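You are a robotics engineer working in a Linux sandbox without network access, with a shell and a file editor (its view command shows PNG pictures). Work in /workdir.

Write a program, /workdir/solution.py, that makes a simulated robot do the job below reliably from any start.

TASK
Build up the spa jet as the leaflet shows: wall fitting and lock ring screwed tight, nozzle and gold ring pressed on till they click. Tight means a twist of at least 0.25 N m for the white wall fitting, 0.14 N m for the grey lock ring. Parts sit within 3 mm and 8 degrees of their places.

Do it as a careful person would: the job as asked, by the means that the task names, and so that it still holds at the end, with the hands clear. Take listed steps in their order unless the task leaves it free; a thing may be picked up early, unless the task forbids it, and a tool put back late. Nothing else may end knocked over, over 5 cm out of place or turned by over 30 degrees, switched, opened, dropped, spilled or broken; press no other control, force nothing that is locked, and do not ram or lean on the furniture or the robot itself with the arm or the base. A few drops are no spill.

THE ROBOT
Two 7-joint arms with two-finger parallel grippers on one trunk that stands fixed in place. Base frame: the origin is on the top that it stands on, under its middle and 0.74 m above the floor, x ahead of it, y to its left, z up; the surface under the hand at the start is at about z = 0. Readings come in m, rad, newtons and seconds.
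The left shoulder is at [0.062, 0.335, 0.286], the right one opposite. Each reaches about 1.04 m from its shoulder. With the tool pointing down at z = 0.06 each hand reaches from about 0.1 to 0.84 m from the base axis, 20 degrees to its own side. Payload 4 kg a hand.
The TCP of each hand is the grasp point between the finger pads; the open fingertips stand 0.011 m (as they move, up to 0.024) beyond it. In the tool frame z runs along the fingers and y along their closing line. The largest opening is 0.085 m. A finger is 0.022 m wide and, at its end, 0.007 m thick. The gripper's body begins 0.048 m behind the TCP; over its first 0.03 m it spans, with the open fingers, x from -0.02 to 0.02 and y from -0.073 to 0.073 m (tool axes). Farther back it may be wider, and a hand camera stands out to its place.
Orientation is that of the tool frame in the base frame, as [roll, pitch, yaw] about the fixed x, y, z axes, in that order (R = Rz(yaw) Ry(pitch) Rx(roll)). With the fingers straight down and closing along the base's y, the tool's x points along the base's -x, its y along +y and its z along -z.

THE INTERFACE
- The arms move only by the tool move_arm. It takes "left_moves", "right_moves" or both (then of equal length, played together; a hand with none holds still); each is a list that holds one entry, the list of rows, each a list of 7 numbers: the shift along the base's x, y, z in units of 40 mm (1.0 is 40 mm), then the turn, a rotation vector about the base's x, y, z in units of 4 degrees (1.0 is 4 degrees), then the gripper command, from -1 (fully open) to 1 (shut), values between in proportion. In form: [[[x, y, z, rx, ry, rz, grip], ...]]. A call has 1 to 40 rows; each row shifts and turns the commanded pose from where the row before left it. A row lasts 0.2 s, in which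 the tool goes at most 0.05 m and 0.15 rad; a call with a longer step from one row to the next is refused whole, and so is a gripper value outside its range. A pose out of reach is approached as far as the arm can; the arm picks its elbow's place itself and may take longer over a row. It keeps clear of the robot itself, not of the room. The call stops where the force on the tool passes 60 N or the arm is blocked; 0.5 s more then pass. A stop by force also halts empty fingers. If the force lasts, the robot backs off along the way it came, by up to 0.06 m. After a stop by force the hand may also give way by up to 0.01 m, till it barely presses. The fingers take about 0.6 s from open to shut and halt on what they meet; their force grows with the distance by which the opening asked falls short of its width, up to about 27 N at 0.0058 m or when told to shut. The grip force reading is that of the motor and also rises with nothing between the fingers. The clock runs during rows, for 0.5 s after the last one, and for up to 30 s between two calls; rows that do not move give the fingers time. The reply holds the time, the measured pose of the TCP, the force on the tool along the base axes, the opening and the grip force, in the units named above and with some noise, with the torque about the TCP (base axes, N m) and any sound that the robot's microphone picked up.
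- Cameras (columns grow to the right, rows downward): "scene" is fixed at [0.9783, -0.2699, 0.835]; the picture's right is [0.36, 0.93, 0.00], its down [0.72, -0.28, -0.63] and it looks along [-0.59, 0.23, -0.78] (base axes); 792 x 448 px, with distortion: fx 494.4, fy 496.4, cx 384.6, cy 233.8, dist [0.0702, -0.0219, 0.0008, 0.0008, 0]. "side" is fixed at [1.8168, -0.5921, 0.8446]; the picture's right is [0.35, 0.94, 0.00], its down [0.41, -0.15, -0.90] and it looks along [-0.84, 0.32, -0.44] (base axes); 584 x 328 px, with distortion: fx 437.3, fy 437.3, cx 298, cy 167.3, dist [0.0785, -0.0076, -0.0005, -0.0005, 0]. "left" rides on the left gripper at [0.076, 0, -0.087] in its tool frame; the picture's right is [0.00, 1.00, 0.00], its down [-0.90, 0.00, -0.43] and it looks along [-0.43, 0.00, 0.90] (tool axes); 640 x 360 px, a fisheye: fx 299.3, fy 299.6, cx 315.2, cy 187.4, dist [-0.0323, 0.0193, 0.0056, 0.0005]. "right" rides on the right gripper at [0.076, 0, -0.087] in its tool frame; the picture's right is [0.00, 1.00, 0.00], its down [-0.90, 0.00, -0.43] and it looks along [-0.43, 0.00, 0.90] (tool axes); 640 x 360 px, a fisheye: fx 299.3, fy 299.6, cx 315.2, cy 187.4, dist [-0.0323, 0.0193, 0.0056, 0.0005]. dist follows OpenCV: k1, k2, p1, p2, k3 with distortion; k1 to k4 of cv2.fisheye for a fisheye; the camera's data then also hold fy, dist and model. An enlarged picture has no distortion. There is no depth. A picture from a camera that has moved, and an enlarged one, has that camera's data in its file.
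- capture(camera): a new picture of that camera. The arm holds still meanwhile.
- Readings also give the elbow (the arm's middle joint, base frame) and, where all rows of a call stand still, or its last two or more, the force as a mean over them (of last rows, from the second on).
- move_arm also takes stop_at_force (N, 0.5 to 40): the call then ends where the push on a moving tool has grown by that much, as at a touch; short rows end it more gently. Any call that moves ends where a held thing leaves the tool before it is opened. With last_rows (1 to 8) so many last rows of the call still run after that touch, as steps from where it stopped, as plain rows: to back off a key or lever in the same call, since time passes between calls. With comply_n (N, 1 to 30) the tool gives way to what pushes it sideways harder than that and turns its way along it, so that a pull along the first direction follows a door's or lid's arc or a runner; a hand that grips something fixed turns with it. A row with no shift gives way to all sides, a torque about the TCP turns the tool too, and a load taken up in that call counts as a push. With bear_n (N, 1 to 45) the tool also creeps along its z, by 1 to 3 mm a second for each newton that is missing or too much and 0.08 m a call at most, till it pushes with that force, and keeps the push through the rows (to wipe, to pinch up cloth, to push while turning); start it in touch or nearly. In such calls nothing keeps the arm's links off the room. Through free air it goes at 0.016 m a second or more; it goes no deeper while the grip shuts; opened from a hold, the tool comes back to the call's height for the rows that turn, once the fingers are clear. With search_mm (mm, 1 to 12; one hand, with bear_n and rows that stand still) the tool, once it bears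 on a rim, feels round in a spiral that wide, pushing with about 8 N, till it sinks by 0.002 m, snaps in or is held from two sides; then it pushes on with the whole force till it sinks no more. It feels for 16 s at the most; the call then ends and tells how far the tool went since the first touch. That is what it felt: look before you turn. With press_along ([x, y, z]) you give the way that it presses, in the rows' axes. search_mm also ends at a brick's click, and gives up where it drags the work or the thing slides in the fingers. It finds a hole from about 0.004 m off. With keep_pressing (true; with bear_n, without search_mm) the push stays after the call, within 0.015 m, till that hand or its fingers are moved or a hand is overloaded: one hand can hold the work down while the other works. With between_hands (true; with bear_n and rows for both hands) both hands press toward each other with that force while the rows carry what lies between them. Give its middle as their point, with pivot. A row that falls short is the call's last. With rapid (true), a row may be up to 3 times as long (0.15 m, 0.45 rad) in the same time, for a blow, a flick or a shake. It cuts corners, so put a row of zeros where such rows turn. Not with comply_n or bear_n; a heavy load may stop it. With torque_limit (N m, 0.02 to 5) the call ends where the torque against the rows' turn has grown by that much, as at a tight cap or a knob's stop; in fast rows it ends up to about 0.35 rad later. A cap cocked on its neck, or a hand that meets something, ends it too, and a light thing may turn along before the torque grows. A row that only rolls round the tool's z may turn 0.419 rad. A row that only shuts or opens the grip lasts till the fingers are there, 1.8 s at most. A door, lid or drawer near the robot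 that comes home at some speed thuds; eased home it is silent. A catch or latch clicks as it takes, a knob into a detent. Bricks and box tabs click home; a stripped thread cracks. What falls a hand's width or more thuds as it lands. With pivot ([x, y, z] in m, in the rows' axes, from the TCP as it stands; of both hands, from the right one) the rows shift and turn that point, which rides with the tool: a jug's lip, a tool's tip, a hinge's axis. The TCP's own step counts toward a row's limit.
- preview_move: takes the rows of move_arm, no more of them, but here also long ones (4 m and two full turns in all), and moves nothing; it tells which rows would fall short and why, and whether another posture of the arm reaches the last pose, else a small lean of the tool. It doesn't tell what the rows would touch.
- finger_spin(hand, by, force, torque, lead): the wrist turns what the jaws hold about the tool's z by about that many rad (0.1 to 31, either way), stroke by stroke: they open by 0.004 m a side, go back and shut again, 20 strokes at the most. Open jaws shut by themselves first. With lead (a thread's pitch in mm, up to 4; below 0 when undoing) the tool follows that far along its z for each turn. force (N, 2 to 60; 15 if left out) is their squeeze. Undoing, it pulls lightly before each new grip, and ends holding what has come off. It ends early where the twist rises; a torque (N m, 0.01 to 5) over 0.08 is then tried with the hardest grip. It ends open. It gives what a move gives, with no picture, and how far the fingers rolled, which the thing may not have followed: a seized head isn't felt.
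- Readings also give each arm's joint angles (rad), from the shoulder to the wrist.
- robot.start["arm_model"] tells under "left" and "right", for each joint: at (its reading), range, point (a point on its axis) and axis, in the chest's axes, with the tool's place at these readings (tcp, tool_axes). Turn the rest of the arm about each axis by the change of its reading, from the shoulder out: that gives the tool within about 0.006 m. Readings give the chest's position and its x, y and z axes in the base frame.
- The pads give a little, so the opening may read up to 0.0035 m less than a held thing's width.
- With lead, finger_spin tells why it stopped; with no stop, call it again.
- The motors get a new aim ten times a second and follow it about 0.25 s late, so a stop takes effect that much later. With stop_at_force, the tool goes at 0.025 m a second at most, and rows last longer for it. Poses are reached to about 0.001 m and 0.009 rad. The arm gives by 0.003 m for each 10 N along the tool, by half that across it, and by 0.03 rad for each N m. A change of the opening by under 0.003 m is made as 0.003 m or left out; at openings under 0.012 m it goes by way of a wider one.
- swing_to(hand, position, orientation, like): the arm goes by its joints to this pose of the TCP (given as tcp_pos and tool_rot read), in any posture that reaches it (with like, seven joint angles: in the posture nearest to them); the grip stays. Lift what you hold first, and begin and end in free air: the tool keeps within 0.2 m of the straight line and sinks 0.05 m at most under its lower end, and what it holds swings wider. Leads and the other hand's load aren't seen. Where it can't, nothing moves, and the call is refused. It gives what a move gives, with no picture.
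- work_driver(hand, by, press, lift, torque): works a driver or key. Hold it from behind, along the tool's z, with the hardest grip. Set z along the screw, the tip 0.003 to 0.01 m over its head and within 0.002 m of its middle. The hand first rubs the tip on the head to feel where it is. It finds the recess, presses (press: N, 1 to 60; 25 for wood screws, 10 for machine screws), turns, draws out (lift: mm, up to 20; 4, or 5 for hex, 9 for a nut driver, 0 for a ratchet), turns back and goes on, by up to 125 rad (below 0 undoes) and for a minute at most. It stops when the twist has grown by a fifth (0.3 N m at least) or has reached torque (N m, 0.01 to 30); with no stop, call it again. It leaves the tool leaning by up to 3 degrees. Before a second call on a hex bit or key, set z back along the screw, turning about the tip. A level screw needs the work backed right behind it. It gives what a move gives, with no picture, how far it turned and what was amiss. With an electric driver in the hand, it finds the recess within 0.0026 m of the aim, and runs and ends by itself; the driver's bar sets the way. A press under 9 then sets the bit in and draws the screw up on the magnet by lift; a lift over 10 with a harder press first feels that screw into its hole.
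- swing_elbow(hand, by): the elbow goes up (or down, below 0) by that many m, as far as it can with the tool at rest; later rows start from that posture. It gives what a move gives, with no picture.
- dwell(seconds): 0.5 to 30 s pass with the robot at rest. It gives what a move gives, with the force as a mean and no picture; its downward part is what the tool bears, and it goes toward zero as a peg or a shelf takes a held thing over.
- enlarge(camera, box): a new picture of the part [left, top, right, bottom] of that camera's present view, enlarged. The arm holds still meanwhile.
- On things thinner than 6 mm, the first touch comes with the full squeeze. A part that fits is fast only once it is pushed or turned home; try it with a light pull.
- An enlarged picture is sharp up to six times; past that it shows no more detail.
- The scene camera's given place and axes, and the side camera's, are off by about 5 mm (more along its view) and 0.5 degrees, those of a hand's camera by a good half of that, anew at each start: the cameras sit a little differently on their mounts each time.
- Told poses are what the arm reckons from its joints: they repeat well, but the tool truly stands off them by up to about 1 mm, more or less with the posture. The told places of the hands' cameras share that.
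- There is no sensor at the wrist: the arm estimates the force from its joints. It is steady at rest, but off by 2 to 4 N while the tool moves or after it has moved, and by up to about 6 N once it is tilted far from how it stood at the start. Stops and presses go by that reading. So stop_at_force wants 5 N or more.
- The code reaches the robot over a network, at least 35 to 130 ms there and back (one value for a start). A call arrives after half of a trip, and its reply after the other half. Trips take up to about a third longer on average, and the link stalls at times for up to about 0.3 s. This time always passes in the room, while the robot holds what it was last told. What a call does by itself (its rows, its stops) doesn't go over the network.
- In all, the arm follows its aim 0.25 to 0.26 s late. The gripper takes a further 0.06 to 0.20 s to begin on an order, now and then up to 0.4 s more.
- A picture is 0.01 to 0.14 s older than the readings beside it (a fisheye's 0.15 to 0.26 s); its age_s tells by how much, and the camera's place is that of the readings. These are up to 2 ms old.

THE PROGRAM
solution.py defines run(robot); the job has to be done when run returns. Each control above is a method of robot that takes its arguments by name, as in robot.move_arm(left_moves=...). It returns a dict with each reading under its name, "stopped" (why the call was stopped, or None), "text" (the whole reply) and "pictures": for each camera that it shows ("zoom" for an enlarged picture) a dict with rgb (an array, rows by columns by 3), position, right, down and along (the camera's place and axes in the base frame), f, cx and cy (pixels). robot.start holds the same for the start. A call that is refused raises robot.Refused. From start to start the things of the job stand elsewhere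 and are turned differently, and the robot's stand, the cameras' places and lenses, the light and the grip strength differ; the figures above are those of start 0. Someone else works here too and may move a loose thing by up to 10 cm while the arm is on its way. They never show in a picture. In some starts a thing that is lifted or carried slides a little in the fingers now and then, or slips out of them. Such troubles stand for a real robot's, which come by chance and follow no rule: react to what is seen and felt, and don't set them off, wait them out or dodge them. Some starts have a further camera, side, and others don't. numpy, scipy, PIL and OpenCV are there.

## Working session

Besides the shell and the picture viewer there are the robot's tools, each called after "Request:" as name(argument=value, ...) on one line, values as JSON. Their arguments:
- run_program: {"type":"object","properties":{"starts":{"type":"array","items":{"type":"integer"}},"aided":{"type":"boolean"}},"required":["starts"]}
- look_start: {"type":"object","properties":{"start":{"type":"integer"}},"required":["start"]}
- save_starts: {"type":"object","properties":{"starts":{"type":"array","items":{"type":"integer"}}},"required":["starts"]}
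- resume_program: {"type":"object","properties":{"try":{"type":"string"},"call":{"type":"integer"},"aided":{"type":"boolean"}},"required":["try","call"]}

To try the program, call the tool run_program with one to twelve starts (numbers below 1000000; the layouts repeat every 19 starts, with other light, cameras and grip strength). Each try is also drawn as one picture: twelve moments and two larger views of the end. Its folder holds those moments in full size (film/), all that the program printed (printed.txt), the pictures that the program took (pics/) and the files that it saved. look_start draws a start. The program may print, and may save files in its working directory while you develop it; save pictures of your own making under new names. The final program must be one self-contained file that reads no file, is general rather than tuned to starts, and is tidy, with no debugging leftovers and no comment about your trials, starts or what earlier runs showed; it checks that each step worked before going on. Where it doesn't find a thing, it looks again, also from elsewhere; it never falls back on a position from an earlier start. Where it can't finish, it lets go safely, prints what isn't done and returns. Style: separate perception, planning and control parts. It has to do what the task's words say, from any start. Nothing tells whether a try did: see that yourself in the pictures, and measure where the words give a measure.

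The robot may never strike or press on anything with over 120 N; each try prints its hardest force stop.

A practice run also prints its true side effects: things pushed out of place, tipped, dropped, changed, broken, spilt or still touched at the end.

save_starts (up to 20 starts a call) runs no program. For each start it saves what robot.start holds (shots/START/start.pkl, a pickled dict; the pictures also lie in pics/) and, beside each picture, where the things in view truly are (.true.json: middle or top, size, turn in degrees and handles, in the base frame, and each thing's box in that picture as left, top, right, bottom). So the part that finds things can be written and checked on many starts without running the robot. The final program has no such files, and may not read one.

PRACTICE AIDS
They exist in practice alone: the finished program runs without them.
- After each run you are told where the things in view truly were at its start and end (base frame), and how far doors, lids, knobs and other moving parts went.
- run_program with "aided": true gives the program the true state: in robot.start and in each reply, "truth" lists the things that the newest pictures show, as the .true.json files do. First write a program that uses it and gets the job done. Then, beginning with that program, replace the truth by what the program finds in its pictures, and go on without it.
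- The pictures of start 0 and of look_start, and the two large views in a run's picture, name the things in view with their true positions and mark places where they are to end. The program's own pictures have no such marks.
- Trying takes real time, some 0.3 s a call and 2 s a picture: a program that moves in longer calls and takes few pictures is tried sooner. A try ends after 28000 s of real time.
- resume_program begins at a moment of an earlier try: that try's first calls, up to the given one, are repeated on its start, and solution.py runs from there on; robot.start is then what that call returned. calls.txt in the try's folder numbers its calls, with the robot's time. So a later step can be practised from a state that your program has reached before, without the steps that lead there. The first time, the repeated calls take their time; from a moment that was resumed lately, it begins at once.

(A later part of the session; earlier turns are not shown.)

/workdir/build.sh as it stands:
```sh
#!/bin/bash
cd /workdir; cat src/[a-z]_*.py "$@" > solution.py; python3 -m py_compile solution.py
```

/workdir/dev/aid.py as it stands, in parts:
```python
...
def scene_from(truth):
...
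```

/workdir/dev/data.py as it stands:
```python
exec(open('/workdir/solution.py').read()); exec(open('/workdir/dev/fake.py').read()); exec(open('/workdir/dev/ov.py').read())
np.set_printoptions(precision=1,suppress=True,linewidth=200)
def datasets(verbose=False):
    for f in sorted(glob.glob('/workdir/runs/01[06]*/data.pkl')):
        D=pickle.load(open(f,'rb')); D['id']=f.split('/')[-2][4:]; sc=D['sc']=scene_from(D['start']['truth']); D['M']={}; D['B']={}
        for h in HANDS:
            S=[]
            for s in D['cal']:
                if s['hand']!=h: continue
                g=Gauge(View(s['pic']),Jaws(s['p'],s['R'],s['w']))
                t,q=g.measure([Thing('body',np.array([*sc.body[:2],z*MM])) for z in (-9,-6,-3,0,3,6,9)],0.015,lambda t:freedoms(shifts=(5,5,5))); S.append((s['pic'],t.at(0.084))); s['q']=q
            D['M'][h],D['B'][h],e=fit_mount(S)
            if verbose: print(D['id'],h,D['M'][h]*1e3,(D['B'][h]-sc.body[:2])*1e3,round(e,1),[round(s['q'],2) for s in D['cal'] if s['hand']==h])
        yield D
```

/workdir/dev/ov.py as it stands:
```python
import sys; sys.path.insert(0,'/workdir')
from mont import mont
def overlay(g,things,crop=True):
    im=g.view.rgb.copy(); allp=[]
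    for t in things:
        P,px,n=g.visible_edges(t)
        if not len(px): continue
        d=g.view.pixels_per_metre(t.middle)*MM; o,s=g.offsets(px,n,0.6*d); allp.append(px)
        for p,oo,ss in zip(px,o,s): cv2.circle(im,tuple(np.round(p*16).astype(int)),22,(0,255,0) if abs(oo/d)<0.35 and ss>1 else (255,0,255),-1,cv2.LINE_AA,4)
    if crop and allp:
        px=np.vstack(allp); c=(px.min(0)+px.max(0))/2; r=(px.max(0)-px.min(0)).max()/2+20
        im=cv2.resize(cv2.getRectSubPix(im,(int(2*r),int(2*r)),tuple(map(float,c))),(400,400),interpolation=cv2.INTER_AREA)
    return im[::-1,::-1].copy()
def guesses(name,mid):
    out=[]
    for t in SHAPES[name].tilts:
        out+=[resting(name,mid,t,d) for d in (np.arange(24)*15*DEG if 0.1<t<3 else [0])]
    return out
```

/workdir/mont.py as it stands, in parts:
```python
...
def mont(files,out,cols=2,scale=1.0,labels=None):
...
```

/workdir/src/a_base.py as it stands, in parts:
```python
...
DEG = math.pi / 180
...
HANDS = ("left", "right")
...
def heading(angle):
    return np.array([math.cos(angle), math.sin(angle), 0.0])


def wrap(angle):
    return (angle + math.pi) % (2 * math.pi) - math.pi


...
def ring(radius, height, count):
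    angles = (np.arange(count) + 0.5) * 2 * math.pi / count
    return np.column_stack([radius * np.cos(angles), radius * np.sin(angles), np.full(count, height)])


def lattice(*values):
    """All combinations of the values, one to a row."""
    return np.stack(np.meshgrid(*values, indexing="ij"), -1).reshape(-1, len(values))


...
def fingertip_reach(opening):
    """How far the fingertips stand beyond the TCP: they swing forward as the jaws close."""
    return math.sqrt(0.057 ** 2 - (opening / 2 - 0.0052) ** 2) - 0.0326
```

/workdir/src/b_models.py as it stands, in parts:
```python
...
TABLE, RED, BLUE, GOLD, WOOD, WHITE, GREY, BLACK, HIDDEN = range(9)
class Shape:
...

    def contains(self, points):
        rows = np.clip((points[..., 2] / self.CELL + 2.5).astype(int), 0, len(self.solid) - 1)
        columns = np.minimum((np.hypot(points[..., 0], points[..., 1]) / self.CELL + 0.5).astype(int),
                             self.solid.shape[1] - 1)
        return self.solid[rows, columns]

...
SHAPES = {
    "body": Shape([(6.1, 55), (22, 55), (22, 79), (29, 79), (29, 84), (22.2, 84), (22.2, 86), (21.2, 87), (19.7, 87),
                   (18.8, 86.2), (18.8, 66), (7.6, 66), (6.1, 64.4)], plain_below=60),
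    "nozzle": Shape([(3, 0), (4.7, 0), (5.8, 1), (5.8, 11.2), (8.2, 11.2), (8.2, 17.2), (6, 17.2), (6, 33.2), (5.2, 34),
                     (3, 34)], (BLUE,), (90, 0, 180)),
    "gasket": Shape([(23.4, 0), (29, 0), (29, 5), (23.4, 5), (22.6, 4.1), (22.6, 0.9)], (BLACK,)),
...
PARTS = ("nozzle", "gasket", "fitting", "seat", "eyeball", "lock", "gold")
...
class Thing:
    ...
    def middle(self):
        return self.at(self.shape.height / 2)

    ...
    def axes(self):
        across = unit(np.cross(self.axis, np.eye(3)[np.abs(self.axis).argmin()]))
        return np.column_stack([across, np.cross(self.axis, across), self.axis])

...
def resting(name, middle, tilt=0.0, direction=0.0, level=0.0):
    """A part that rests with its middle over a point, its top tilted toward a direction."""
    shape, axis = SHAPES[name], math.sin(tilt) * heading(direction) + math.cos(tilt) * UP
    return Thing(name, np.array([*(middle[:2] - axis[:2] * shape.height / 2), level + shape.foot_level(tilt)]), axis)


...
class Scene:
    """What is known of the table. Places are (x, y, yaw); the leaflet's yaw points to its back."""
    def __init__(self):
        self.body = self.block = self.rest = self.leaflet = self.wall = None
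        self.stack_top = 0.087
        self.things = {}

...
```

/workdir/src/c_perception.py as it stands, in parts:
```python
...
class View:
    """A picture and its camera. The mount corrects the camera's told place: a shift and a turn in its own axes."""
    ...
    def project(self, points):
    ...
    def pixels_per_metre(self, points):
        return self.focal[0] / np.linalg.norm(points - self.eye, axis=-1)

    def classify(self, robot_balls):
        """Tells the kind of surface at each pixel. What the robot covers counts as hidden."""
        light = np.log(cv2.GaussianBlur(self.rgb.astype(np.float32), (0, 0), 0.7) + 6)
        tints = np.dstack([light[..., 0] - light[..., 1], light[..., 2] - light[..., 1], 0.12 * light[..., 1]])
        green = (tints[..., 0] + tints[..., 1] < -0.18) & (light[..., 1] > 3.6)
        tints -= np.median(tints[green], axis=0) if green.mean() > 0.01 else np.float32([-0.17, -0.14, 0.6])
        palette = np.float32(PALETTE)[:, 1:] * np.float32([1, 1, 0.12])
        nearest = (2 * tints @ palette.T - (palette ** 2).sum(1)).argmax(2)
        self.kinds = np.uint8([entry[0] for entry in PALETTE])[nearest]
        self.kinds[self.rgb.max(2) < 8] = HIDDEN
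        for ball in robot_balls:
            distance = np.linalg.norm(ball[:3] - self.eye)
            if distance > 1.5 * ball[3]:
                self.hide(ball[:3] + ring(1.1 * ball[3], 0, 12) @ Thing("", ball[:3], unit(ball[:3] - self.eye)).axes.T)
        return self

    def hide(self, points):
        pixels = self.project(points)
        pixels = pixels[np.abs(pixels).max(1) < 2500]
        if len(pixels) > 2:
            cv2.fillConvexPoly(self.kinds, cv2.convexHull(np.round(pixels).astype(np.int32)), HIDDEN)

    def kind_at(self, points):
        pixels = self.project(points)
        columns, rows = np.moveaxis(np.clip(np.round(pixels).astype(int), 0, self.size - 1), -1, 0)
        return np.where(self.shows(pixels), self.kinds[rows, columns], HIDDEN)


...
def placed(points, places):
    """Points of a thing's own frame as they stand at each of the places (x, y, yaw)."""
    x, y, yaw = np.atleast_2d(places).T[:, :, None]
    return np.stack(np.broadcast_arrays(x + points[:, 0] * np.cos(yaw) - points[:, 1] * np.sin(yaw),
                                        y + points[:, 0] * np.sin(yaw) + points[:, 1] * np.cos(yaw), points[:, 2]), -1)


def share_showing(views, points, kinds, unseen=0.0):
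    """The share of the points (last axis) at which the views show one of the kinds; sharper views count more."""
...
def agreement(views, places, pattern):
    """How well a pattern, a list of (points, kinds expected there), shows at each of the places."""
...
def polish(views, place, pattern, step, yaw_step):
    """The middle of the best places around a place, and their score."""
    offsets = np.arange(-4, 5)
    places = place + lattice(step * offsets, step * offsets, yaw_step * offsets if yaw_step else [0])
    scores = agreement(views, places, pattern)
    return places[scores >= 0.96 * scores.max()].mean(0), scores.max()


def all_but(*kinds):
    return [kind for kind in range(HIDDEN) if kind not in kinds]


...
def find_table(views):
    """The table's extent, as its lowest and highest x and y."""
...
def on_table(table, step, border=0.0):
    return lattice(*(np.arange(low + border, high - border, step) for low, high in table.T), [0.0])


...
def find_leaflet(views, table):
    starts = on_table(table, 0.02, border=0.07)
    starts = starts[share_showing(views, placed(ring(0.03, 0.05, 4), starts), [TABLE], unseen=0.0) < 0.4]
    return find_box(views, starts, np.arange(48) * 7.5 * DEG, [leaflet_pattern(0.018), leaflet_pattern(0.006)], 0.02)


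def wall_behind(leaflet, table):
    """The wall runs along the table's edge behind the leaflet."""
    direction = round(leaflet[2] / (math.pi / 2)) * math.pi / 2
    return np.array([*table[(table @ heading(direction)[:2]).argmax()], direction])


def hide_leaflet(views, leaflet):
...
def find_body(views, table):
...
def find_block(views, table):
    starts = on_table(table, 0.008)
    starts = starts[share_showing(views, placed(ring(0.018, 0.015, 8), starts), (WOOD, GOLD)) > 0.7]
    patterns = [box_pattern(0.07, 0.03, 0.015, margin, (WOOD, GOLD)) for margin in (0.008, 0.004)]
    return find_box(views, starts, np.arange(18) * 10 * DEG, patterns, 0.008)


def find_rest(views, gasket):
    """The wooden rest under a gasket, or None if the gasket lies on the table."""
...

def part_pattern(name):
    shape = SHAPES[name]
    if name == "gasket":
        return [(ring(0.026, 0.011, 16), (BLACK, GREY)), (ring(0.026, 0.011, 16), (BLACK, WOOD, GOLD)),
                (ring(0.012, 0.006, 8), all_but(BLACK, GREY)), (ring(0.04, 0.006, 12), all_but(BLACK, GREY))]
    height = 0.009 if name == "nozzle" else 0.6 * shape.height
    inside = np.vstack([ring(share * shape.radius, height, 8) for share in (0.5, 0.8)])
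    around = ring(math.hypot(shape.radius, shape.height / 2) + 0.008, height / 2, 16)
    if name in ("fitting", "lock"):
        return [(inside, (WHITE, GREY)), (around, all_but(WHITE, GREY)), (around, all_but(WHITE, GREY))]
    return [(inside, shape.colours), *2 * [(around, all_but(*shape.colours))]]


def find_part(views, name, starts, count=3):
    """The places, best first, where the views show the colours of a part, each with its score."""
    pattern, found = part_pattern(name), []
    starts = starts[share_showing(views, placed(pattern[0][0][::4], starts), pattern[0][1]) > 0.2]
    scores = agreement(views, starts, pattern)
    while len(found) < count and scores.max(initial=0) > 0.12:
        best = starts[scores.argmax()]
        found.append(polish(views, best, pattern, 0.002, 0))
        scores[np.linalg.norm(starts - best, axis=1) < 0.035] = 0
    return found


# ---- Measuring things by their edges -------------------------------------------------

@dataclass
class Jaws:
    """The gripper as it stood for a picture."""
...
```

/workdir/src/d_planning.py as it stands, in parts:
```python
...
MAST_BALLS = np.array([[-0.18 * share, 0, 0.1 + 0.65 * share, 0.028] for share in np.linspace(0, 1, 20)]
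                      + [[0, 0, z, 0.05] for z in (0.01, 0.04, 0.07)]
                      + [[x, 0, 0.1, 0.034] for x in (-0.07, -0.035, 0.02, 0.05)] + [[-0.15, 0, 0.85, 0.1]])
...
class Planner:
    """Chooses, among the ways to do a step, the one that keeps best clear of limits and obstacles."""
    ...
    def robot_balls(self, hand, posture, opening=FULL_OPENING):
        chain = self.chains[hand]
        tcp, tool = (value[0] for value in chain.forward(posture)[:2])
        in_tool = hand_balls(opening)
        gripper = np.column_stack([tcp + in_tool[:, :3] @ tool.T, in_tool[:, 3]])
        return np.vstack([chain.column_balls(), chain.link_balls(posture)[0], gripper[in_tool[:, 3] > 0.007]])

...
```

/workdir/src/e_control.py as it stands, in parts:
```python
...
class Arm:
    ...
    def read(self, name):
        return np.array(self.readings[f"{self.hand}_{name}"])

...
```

View /workdir/v/a.png

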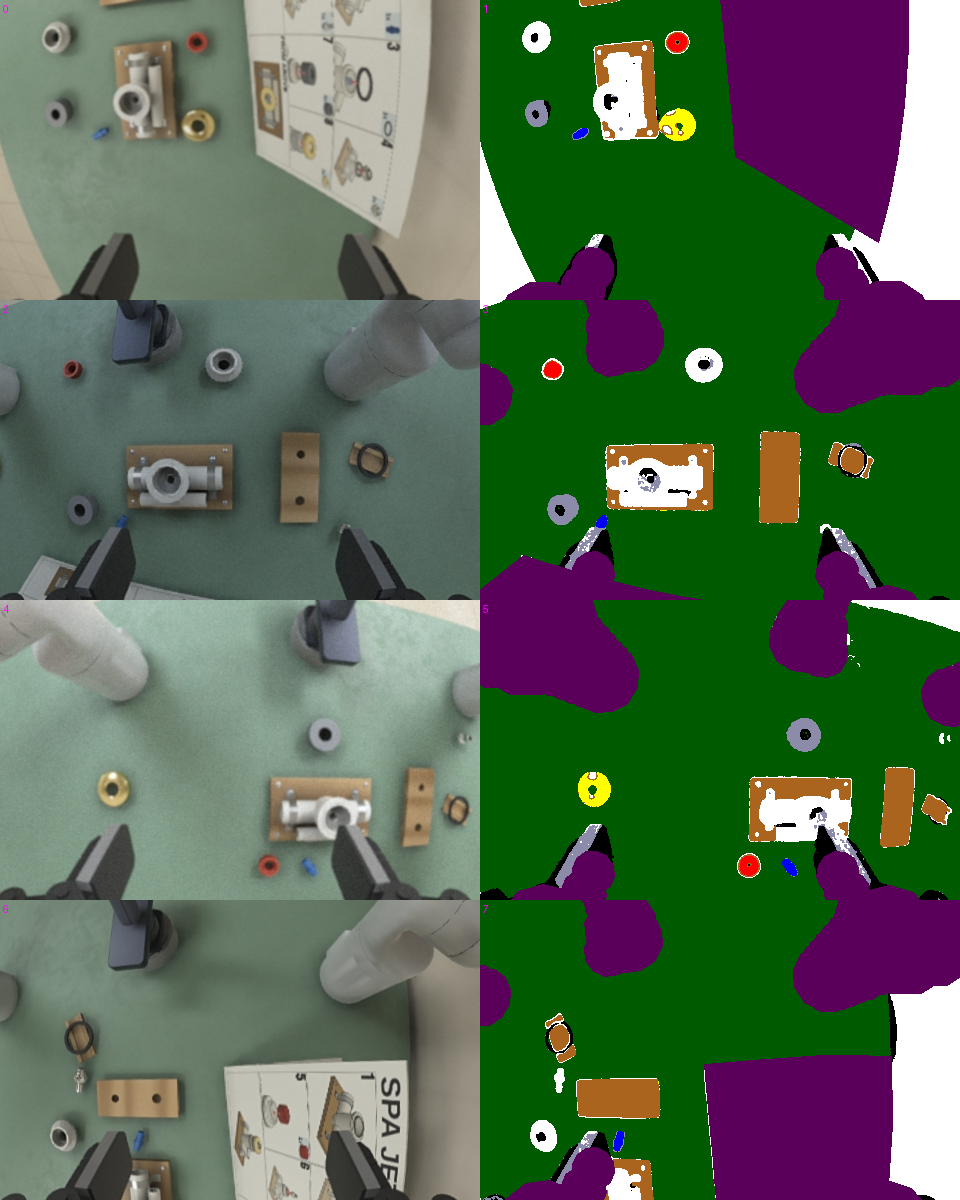

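```bash
cd /workdir && python3 - <<'EOF'
s=open('src/c_perception.py').read()
s=s.replace('''    def classify(self, robot_balls):
''','''    def classify(self, robot_balls, jaws=None):
''')
s=s.replace('''        self.kinds[self.rgb.max(2) < 8] = HIDDEN
''','''        darker = cv2.morphologyEx(light.max(2), cv2.MORPH_BLACKHAT, np.ones((9, 9), np.uint8))
        self.kinds[(darker > 0.28) & ~np.isin(self.kinds, (RED, BLUE))] = BLACK
        self.kinds[self.rgb.max(2) < 8] = HIDDEN
        for finger in jaws.fingers() if jaws else ():
            self.hide(finger)
''')
s=s.replace('''    def contains(self, points):
        x, y, z = np.moveaxis''','''    def fingers(self):
        """Points around each finger."""
        points = lattice([-0.015, 0, 0.015], self.opening / 2 + np.array([-0.004, 0.017]),
                         fingertip_reach(self.opening) + np.array([0.004, -0.02, -0.045]))
        return [self.tcp + (points * [1, side, 1]) @ self.axes.T for side in (-1, 1)]

    def contains(self, points):
        x, y, z = np.moveaxis''')
a=s.index("def part_pattern"); b=s.index("def find_part")
s=s[:a]+'''def part_pattern(name):
    shape = SHAPES[name]
    if name == "gasket":
        return [(ring(0.026, 0.011, 16), (BLACK, GREY)), (ring(0.012, 0.006, 8), all_but(BLACK, GREY)),
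                (ring(0.038, 0.006, 12), all_but(BLACK, GREY))]
    height = 0.009 if name == "nozzle" else 0.6 * shape.height
    inside = np.vstack([ring(share * shape.radius, height, 8) for share in (0.5, 0.8)])
    around = ring(math.hypot(shape.radius, shape.height / 2) + 0.008, height / 2, 16)
    alike = (WHITE, GREY, BLACK) if name in ("fitting", "lock") else shape.colours
    return [(inside, shape.colours), *2 * [(around, all_but(*alike))]]


'''+s[b:]
s=s.replace('''# ---- Measuring''','''def hide_box(views, place, half_length, half_width, height):
    corners = lattice(np.linspace(-1, 1, 3) * half_length, [-half_width, half_width], [0, height])
    for view in views:
        view.hide(placed(corners, place)[0])


def hide_cylinder(views, centre, radius, height):
    for view in views:
        view.hide([*centre[:2], 0] + np.vstack([ring(radius, level, 12) for level in (0, height)]))


def hide_fixtures(views, scene):
    hide_box(views, scene.body, 0.094, 0.054, 0.014)
    hide_box(views, scene.body, 0.075, 0.042, 0.06)
    hide_cylinder(views, scene.body, 0.032, scene.stack_top)
    if scene.block is not None:
        hide_box(views, scene.block, 0.075, 0.035, 0.016)


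def hide_part(views, scene, thing):
    hide_cylinder(views, thing.middle, thing.shape.radius + 0.006 + 0.008 * (thing.name == "nozzle"), thing.top)
    if thing.name == "gasket" and scene.rest is not None:
        hide_box(views, scene.rest, 0.046, 0.024, 0.008)


def find_loose_parts(views, scene, names):
    """Notes where the views show the parts, the most distinct first. Gives further likely places for each."""
    others = {}
    for name in (name for name in ("seat", "nozzle", "gold", "gasket", "fitting", "lock", "eyeball") if name in names):
        places = [place for place, _ in find_part(views, name, on_table(scene.table, 0.004, border=0.02))]
        others[name] = places[1:]
        if places:
            scene.things[name] = resting(name, places[0], level=0.008 * (name == "gasket"))
            scene.things[name].doubt = 0.008
            if name == "gasket":
                scene.rest = find_rest(views, scene.things[name])
            hide_part(views, scene, scene.things[name])
    return others


# ---- Measuring''')
open('src/c_perception.py','w').write(s)
s=open('src/b_models.py').read()
s=s.replace("self.body = self.block =","self.table = self.body = self.block =")
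open('src/b_models.py','w').write(s)
EOF
./build.sh dev/aid.py
cat >> dev/data.py <<'EOF'
def wide(pl,s,M=np.zeros(6)):
    q=s['q']; h=s['hand']; j=Jaws(np.array(q[h+'_tcp_pos']),Rotation.from_euler('xyz',q[h+'_tool_rot']).as_matrix(),q[h+'_gripper_width']) if h else None
    return View(s['pic'],M).classify(np.vstack([MAST_BALLS]+[pl.robot_balls(h,np.array(q[h+'_joint angles'])) for h in HANDS]),j)
EOF
cat > /tmp/t9.py <<'EOF'
exec(open('/workdir/dev/data.py').read())
np.set_printoptions(precision=0)
for f in sorted(glob.glob('/workdir/runs/01[06]*/data.pkl')):
    D=pickle.load(open(f,'rb')); tr_=scene_from(D['start']['truth']); pl=Planner(D['start'],tr_); t0=time.time()
    V=[wide(pl,s) for s in D['survey'] if s['hand']]; sc=Scene(); sc.table=tb=find_table(V); sc.leaflet=find_leaflet(V,tb); hide_leaflet(V,sc.leaflet)
    sc.body=find_body(V,tb); sc.block=find_block(V,tb); hide_fixtures(V,sc)
    e=lambda a,b:'None' if a is None else f"{np.linalg.norm((a-b)[:2])*1e3:.0f}/{wrap(2*(a-b)[2])/2/DEG:.0f}"
    o=find_loose_parts(V,sc,PARTS)
    print(f.split('/')[-2][4:],'leaf',e(sc.leaflet,tr_.leaflet),'wall',round((wall_behind(sc.leaflet,tb)-tr_.wall)[:2]@heading(tr_.wall[2])[:2]*1e3),'body',e(sc.body,tr_.body),'block',e(sc.block,tr_.block),'rest',e(sc.rest,tr_.rest),
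      *[f"{n[:3]} {np.linalg.norm((sc.things[n].middle-tr_.things[n].middle)[:2])*1e3:.0f}+{len(o[n])}" if n in sc.things else n+' NONE' for n in PARTS],round(time.time()-t0,1))
EOF
python3 /tmp/t9.py
```

```text
start18 leaf 4/1 wall 5 body 4/0 block 6/0 rest 7/-0 noz 3+0 gas 7+2 fit 2+2 sea 3+0 eye 722+2 loc 4+2 gol 6+2 2.8
start20 leaf 2/-1 wall 5 body 2/0 block 1/0 rest 4/3 noz 4+0 gas 4+2 fit 557+2 sea 4+0 eye 440+2 loc 6+2 gol 4+2 2.7
start21 leaf 6/0 wall 5 body 3/-1 block 1/2 rest 2/1 noz 1+0 gas 1+2 fit 6+2 sea 1+0 eye 2+2 loc 0+2 gol 14+2 2.6
start23 leaf 7/-1 wall 10 body 3/-0 block 3/-2 rest 1/1 noz 4+0 gas 3+2 fit 4+2 sea 5+0 eye 5+2 loc 8+2 gol 3+2 2.8
start25 leaf 8/-1 wall 5 body 3/-1 block 6/0 rest 4/1 noz 5+0 gas 4+2 fit 3+2 sea 5+0 eye 220+2 loc 3+2 gol 6+2 2.7
start28 leaf 4/-1 wall 5 body 3/1 block 3/0 rest 4/-1 noz 3+0 gas 4+2 fit 5+2 sea 6+1 eye 3+2 loc 12+2 gol 8+2 2.9
start30 leaf 1/-0 wall 10 body 3/-1 block 0/-1 rest 3/-1 noz 3+0 gas 2+2 fit 1+2 sea 1+0 eye 304+2 loc 4+2 gol 3+2 3.0
start35 leaf 4/0 wall 10 body 6/0 block 2/0 rest 2/1 noz 1+0 gas 1+2 fit 5+2 sea 4+0 eye 257+2 loc 4+1 gol 5+2 2.8
start36 leaf 7/-0 wall 5 body 8/2 block 6/0 rest 7/-0 noz 5+0 gas 4+2 fit 9+2 sea 4+0 eye 275+2 loc 5+2 gol 7+2 2.7
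start37 leaf 4/2 wall 5 body 1/2 block 5/0 rest 5/-1 noz 3+0 gas 6+2 fit 6+2 sea 5+0 eye 318+2 loc 6+2 gol 8+2 2.5
start38 leaf 2/-1 wall 10 body 8/0 block 3/0 rest 4/-1 noz 3+0 gas 4+2 fit 2+2 sea 2+0 eye 1+2 loc 1+2 gol 0+2 3.0
```

```bash
cd /workdir && cat > /tmp/t10.py <<'EOF'
exec(open('/workdir/dev/data.py').read())
np.set_printoptions(precision=0)
COL=np.uint8([(0,90,0),(255,0,0),(0,0,255),(255,255,0),(170,100,30),(255,255,255),(140,140,170),(0,0,0),(90,0,90)]); ims=[]
for f in sorted(glob.glob('/workdir/runs/01[06]*/data.pkl')):
    D=pickle.load(open(f,'rb')); tr_=scene_from(D['start']['truth']); pl=Planner(D['start'],tr_); t0=time.time()
    V=[wide(pl,s) for s in D['survey'] if s['hand']]; sc=Scene(); sc.table=tb=find_table(V); sc.leaflet=find_leaflet(V,tb); hide_leaflet(V,sc.leaflet)
    sc.body=find_body(V,tb); sc.block=find_block(V,tb); hide_fixtures(V,sc)
    find_loose_parts(V,sc,("seat", "nozzle", "gold", "gasket"))
    for n in ('fitting','lock','eyeball'):
        c=find_part(V,n,on_table(tb,0.004,0.02),4); T=tr_.things[n]
        print(f.split('/')[-2][9:],n[:3],*[f"{'*' if np.linalg.norm(p[:2]-T.middle[:2])<0.02 else ''}({p[0]:.2f},{p[1]:.2f}){q:.2f}" for p,q in c],end=' | ')
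        if n=='eyeball':
            v=max(V,key=lambda v:v.pixels_per_metre(T.middle)*(v.kind_at(T.middle)!=HIDDEN)); u=tuple(map(float,v.project(T.middle)))
            ims+=[cv2.resize(cv2.getRectSubPix(x,(40,40),u),(120,120),interpolation=0) for x in (v.rgb,COL[v.kinds])]
        hide_part(V,sc,T)
    print()
mont(ims,'v/a.png',8,1)
EOF
python3 /tmp/t10.py
```

```text
18 fit *(0.06,0.12)0.82 (0.55,-0.36)0.51 (-0.07,0.60)0.44 (0.45,0.09)0.42 | 18 loc *(0.29,-0.12)0.67 (0.61,0.48)0.26 (0.58,0.45)0.26 (0.63,0.50)0.25 | 18 eye (0.55,-0.36)0.91 (0.43,0.06)0.82 (0.23,-0.34)0.69 (0.20,0.37)0.75 | 
20 fit (0.68,-0.14)0.75 (0.69,-0.10)0.74 *(0.34,0.30)0.73 (0.66,-0.25)0.77 | 20 loc *(0.31,-0.20)0.90 (0.31,-0.18)0.30 (0.29,-0.20)0.21 (0.01,-0.04)0.28 | 20 eye (0.66,-0.26)0.86 (0.68,-0.18)0.75 (0.56,-0.22)0.75 (0.68,-0.21)0.72 | 
21 fit *(0.43,0.09)0.97 (0.53,0.03)0.79 (0.53,-0.05)0.60 (0.53,-0.00)0.60 | 21 loc *(0.21,0.04)0.86 (0.23,0.05)0.24 (0.23,0.02)0.23 | 21 eye *(0.42,-0.05)0.84 (0.38,-0.32)0.83 (0.52,-0.05)0.69 (0.56,0.35)0.76 | 
23 fit *(0.21,0.09)0.98 (-0.05,-0.38)0.43 (-0.07,-0.38)0.35 (1.16,0.29)0.28 | 23 loc *(0.71,-0.03)0.91 (0.68,-0.02)0.24 (0.73,-0.02)0.19 (0.68,-0.05)0.22 | 23 eye *(0.40,-0.14)0.84 (0.31,0.06)0.89 (-0.04,-0.37)0.55 (0.33,0.15)0.87 | 
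25 fit *(0.40,0.10)0.93 (0.00,0.38)0.46 (0.06,0.62)0.56 (-0.08,-0.14)0.36 | 25 loc *(0.16,-0.00)0.92 (0.01,0.34)0.48 (-0.01,-0.03)0.64 (0.65,0.51)0.19 | 25 eye (0.34,0.18)0.81 (0.24,0.03)0.81 *(0.15,0.29)0.66 (0.07,0.63)0.57 | 
28 fit *(0.33,-0.16)0.93 (0.24,-0.11)0.41 (1.12,0.01)0.34 (0.25,0.33)0.30 | 28 loc *(0.53,-0.20)0.70 *(0.51,-0.18)0.21 (0.51,-0.35)0.15 (0.51,-0.21)0.18 | 28 eye *(0.23,-0.12)0.83 (0.66,-0.06)0.90 (0.73,0.43)0.48 (1.11,-0.05)0.48 | 
30 fit *(0.48,-0.18)0.94 (0.37,0.41)0.53 (-0.06,-0.01)0.59 (0.35,0.39)0.50 | 30 loc *(0.62,-0.20)0.85 (0.65,-0.21)0.19 (0.63,-0.17)0.20 (0.59,-0.19)0.22 | 30 eye (0.65,0.05)0.86 *(0.39,-0.12)0.90 (-0.06,-0.02)0.76 (0.39,0.06)0.79 | 
35 fit *(0.57,-0.20)0.97 (-0.06,-0.01)0.61 (-0.06,0.03)0.42 (1.26,0.16)0.36 | 35 loc *(0.51,0.07)0.80 (0.49,0.07)0.21 | 35 eye (0.40,0.06)0.89 (-0.06,-0.02)0.65 *(0.30,-0.18)0.67 (-0.06,0.03)0.65 | 
36 fit *(0.40,-0.15)0.90 (0.36,0.39)0.73 (0.38,0.40)0.66 (0.03,0.31)0.54 | 36 loc *(0.76,-0.15)0.84 (-0.02,-0.03)0.65 (0.03,0.29)0.19 (0.74,-0.14)0.24 | 36 eye (0.23,-0.04)0.82 *(0.46,0.11)0.75 (0.54,-0.21)0.79 (-0.00,-0.05)0.79 | 
37 fit *(0.05,0.12)0.95 (0.65,0.25)0.65 (0.66,0.29)0.64 (0.56,-0.36)0.57 | 37 loc *(0.29,-0.12)0.78 (0.28,-0.10)0.26 (0.27,-0.11)0.25 (0.31,-0.11)0.20 | 37 eye (0.19,0.03)0.82 (0.29,0.25)0.84 (0.23,-0.35)0.85 (0.39,-0.21)0.80 | 
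38 fit *(0.15,0.07)0.98 (0.34,0.41)0.56 (-0.06,-0.39)0.42 (0.81,0.44)0.32 | 38 loc *(0.63,0.03)0.82 (0.60,0.01)0.22 (0.61,0.04)0.19 (0.54,-0.35)0.14 | 38 eye *(0.38,-0.12)0.83 (0.32,0.18)0.86 (0.36,0.18)0.80 (-0.05,-0.37)0.49 | 
```

View /workdir/v/a.png

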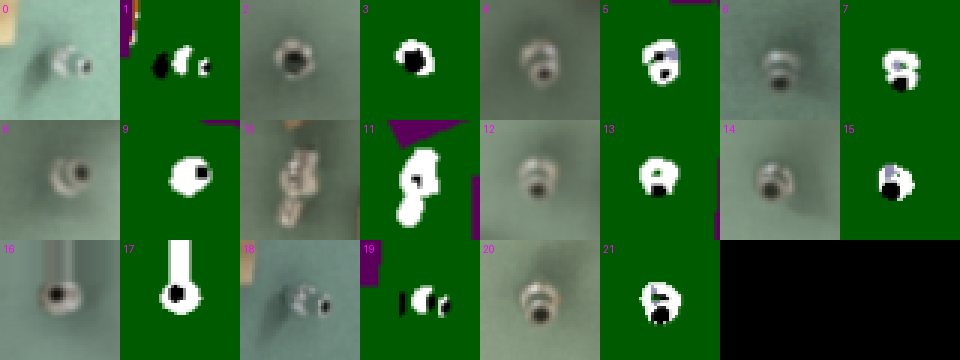

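```bash
cd /workdir && python3 - <<'EOF'
s=open('src/c_perception.py').read()
a=s.index("def find_part"); b=s.index("def hide_box")
s=s[:a]+'''def find_part(views, name, starts, count=3):
    """The places, best first, where the views show the colours of a part, each with its score."""
    pattern, found = part_pattern(name), []
    starts = starts[share_showing(views, placed(pattern[0][0][::4], starts), pattern[0][1]) > 0.2]
    scores = agreement(views, starts, pattern)
    for points, _ in (pattern[0], pattern[-1]):
        scores *= np.max([(view.kind_at(placed(points, starts)) != HIDDEN).mean(1) for view in views], axis=0) ** 2
    while len(found) < count and scores.max(initial=0) > 0.1:
        best = starts[scores.argmax()]
        found.append((polish(views, best, pattern, 0.0015, 0)[0], scores.max()))
        scores[np.linalg.norm(starts - best, axis=1) < 0.02 + SHAPES[name].radius] = 0
    return found


'''+s[b:]
s=s.replace('''            cv2.fillConvexPoly(self.kinds, cv2.convexHull(np.round(pixels).astype(np.int32)), HIDDEN)
''','''            hull = cv2.convexHull(np.round(pixels).astype(np.int32))
            cv2.fillConvexPoly(self.kinds, hull, HIDDEN)
            cv2.polylines(self.kinds, [hull], True, HIDDEN, 3)
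''')
open('src/c_perception.py','w').write(s)
EOF
./build.sh dev/aid.py; python3 /tmp/t10.py | cut -c1-250; python3 /tmp/t9.py | cut -c 30-
```

```text
18 fit *(0.06,0.12)0.73 (0.42,0.71)0.38 (0.31,0.71)0.37 (0.51,0.71)0.34 | 18 loc *(0.29,-0.11)0.69 (0.58,0.45)0.27 (0.61,0.49)0.22 (0.55,0.40)0.21 | 18 eye *(0.31,0.31)0.57 (0.09,0.69)0.44 (0.21,0.70)0.43 (0.17,0.70)0.43 | 
20 fit *(0.34,0.30)0.72 (0.27,-0.65)0.25 (0.15,-0.65)0.25 (0.42,-0.66)0.25 | 20 loc *(0.31,-0.20)0.90 (0.28,-0.18)0.14 | 20 eye *(0.24,-0.14)0.63 (0.11,-0.66)0.38 (0.21,-0.66)0.37 (0.17,-0.66)0.37 | 
21 fit *(0.43,0.09)0.52 (0.63,0.70)0.28 (0.44,0.70)0.25 (0.32,0.70)0.24 | 21 loc *(0.21,0.04)0.83 | 21 eye *(0.42,-0.05)0.74 (0.10,0.70)0.44 (0.20,0.70)0.42 (0.16,0.70)0.42 | 
23 fit *(0.21,0.09)0.98 (1.16,0.29)0.28 (-0.07,-0.38)0.28 (1.16,0.11)0.27 | 23 loc *(0.71,-0.03)0.91 | 23 eye *(0.40,-0.14)0.78 (-0.06,-0.37)0.42 (-0.11,-0.37)0.39 (1.16,0.21)0.36 | 
25 fit *(0.40,0.10)0.93 (0.43,0.66)0.27 (0.60,0.66)0.27 (0.19,-0.66)0.27 | 25 loc *(0.16,-0.01)0.92 (0.61,0.47)0.17 (0.64,0.51)0.15 (0.58,0.44)0.13 | 25 eye *(0.15,0.29)0.50 (0.17,-0.66)0.41 (0.13,-0.66)0.41 (0.23,-0.66)0.39 | 
28 fit *(0.33,-0.16)0.92 (1.11,-0.02)0.30 (0.78,-0.38)0.25 (0.96,-0.38)0.25 | 28 loc *(0.53,-0.20)0.70 (0.51,-0.36)0.14 | 28 eye (1.11,-0.05)0.45 (-0.09,-0.38)0.41 (0.98,-0.38)0.40 *(0.23,-0.12)0.39 | 
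30 fit *(0.48,-0.18)0.94 (1.26,0.11)0.33 (1.26,0.28)0.29 (1.25,-0.03)0.28 | 30 loc *(0.62,-0.20)0.85 | 30 eye *(0.39,-0.13)0.64 (1.23,-0.18)0.38 (1.25,0.35)0.37 (1.24,-0.21)0.36 | 
35 fit *(0.57,-0.20)0.95 (1.26,0.16)0.34 (1.26,0.28)0.31 (1.26,0.02)0.27 | 35 loc *(0.51,0.08)0.79 | 35 eye *(0.30,-0.18)0.56 (1.25,0.16)0.37 (1.25,0.02)0.36 (1.25,0.26)0.36 | 
36 fit *(0.41,-0.15)0.89 (0.44,0.11)0.33 (0.72,-0.38)0.29 (1.10,0.13)0.28 | 36 loc *(0.76,-0.15)0.74 (0.73,-0.16)0.10 | 36 eye *(0.46,0.11)0.75 (0.69,-0.38)0.45 (0.73,-0.38)0.43 (-0.06,-0.38)0.42 | 
37 fit *(0.05,0.13)0.95 (0.29,0.71)0.37 (0.44,0.72)0.33 (0.08,0.72)0.28 | 37 loc *(0.29,-0.12)0.76 (0.26,-0.10)0.11 | 37 eye *(0.32,0.32)0.69 (0.25,0.71)0.45 (0.20,0.71)0.44 (0.15,0.71)0.44 | 
38 fit *(0.15,0.07)0.94 (-0.07,-0.38)0.28 (0.88,-0.37)0.26 (1.10,0.15)0.26 | 38 loc *(0.63,0.03)0.82 (0.53,-0.36)0.14 (0.37,-0.13)0.12 | 38 eye *(0.38,-0.12)0.83 (-0.06,-0.37)0.39 (0.87,-0.38)0.37 (0.83,0.44)0.37 | 
4/0 block 6/0 rest 7/-1 noz 5+0 gas 7+2 fit 3+2 sea 3+0 eye 4+2 loc 4+2 gol 7+1 3.0
 2/0 block 1/0 rest 4/2 noz 3+0 gas 4+2 fit 1+2 sea 4+0 eye 3+2 loc 6+1 gol 1+0 2.9
3/-1 block 1/2 rest 3/-0 noz 4+1 gas 0+2 fit 6+2 sea 2+0 eye 1+2 loc 0+0 gol 15+0 2.9
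y 3/-0 block 3/-1 rest 1/0 noz 5+1 gas 3+2 fit 2+2 sea 4+0 eye 5+2 loc 7+0 gol 4+0 3.2
 3/-2 block 6/0 rest 10/3 noz 5+0 gas 3+2 fit 3+2 sea 5+0 eye 4+2 loc 4+2 gol 6+0 2.9
 4/2 block 3/1 rest 4/1 noz 5+0 gas 4+2 fit 6+2 sea 6+0 eye 883+2 loc 12+1 gol 7+0 2.8
y 3/-1 block 1/-1 rest 3/-1 noz 3+0 gas 2+2 fit 2+2 sea 1+0 eye 3+2 loc 4+0 gol 3+0 3.4
 6/0 block 2/0 rest 2/1 noz 2+0 gas 2+2 fit 4+2 sea 5+0 eye 2+2 loc 3+0 gol 5+1 3.0
 8/2 block 6/-0 rest 7/0 noz 6+0 gas 4+2 fit 5+2 sea 4+0 eye 5+2 loc 6+1 gol 7+0 2.9
1/2 block 5/0 rest 4/-2 noz 4+0 gas 5+2 fit 6+2 sea 5+0 eye 1+2 loc 5+1 gol 10+0 2.9
y 8/0 block 3/0 rest 4/-0 noz 3+0 gas 4+2 fit 2+2 sea 3+0 eye 1+2 loc 1+2 gol 1+0 2.9
```

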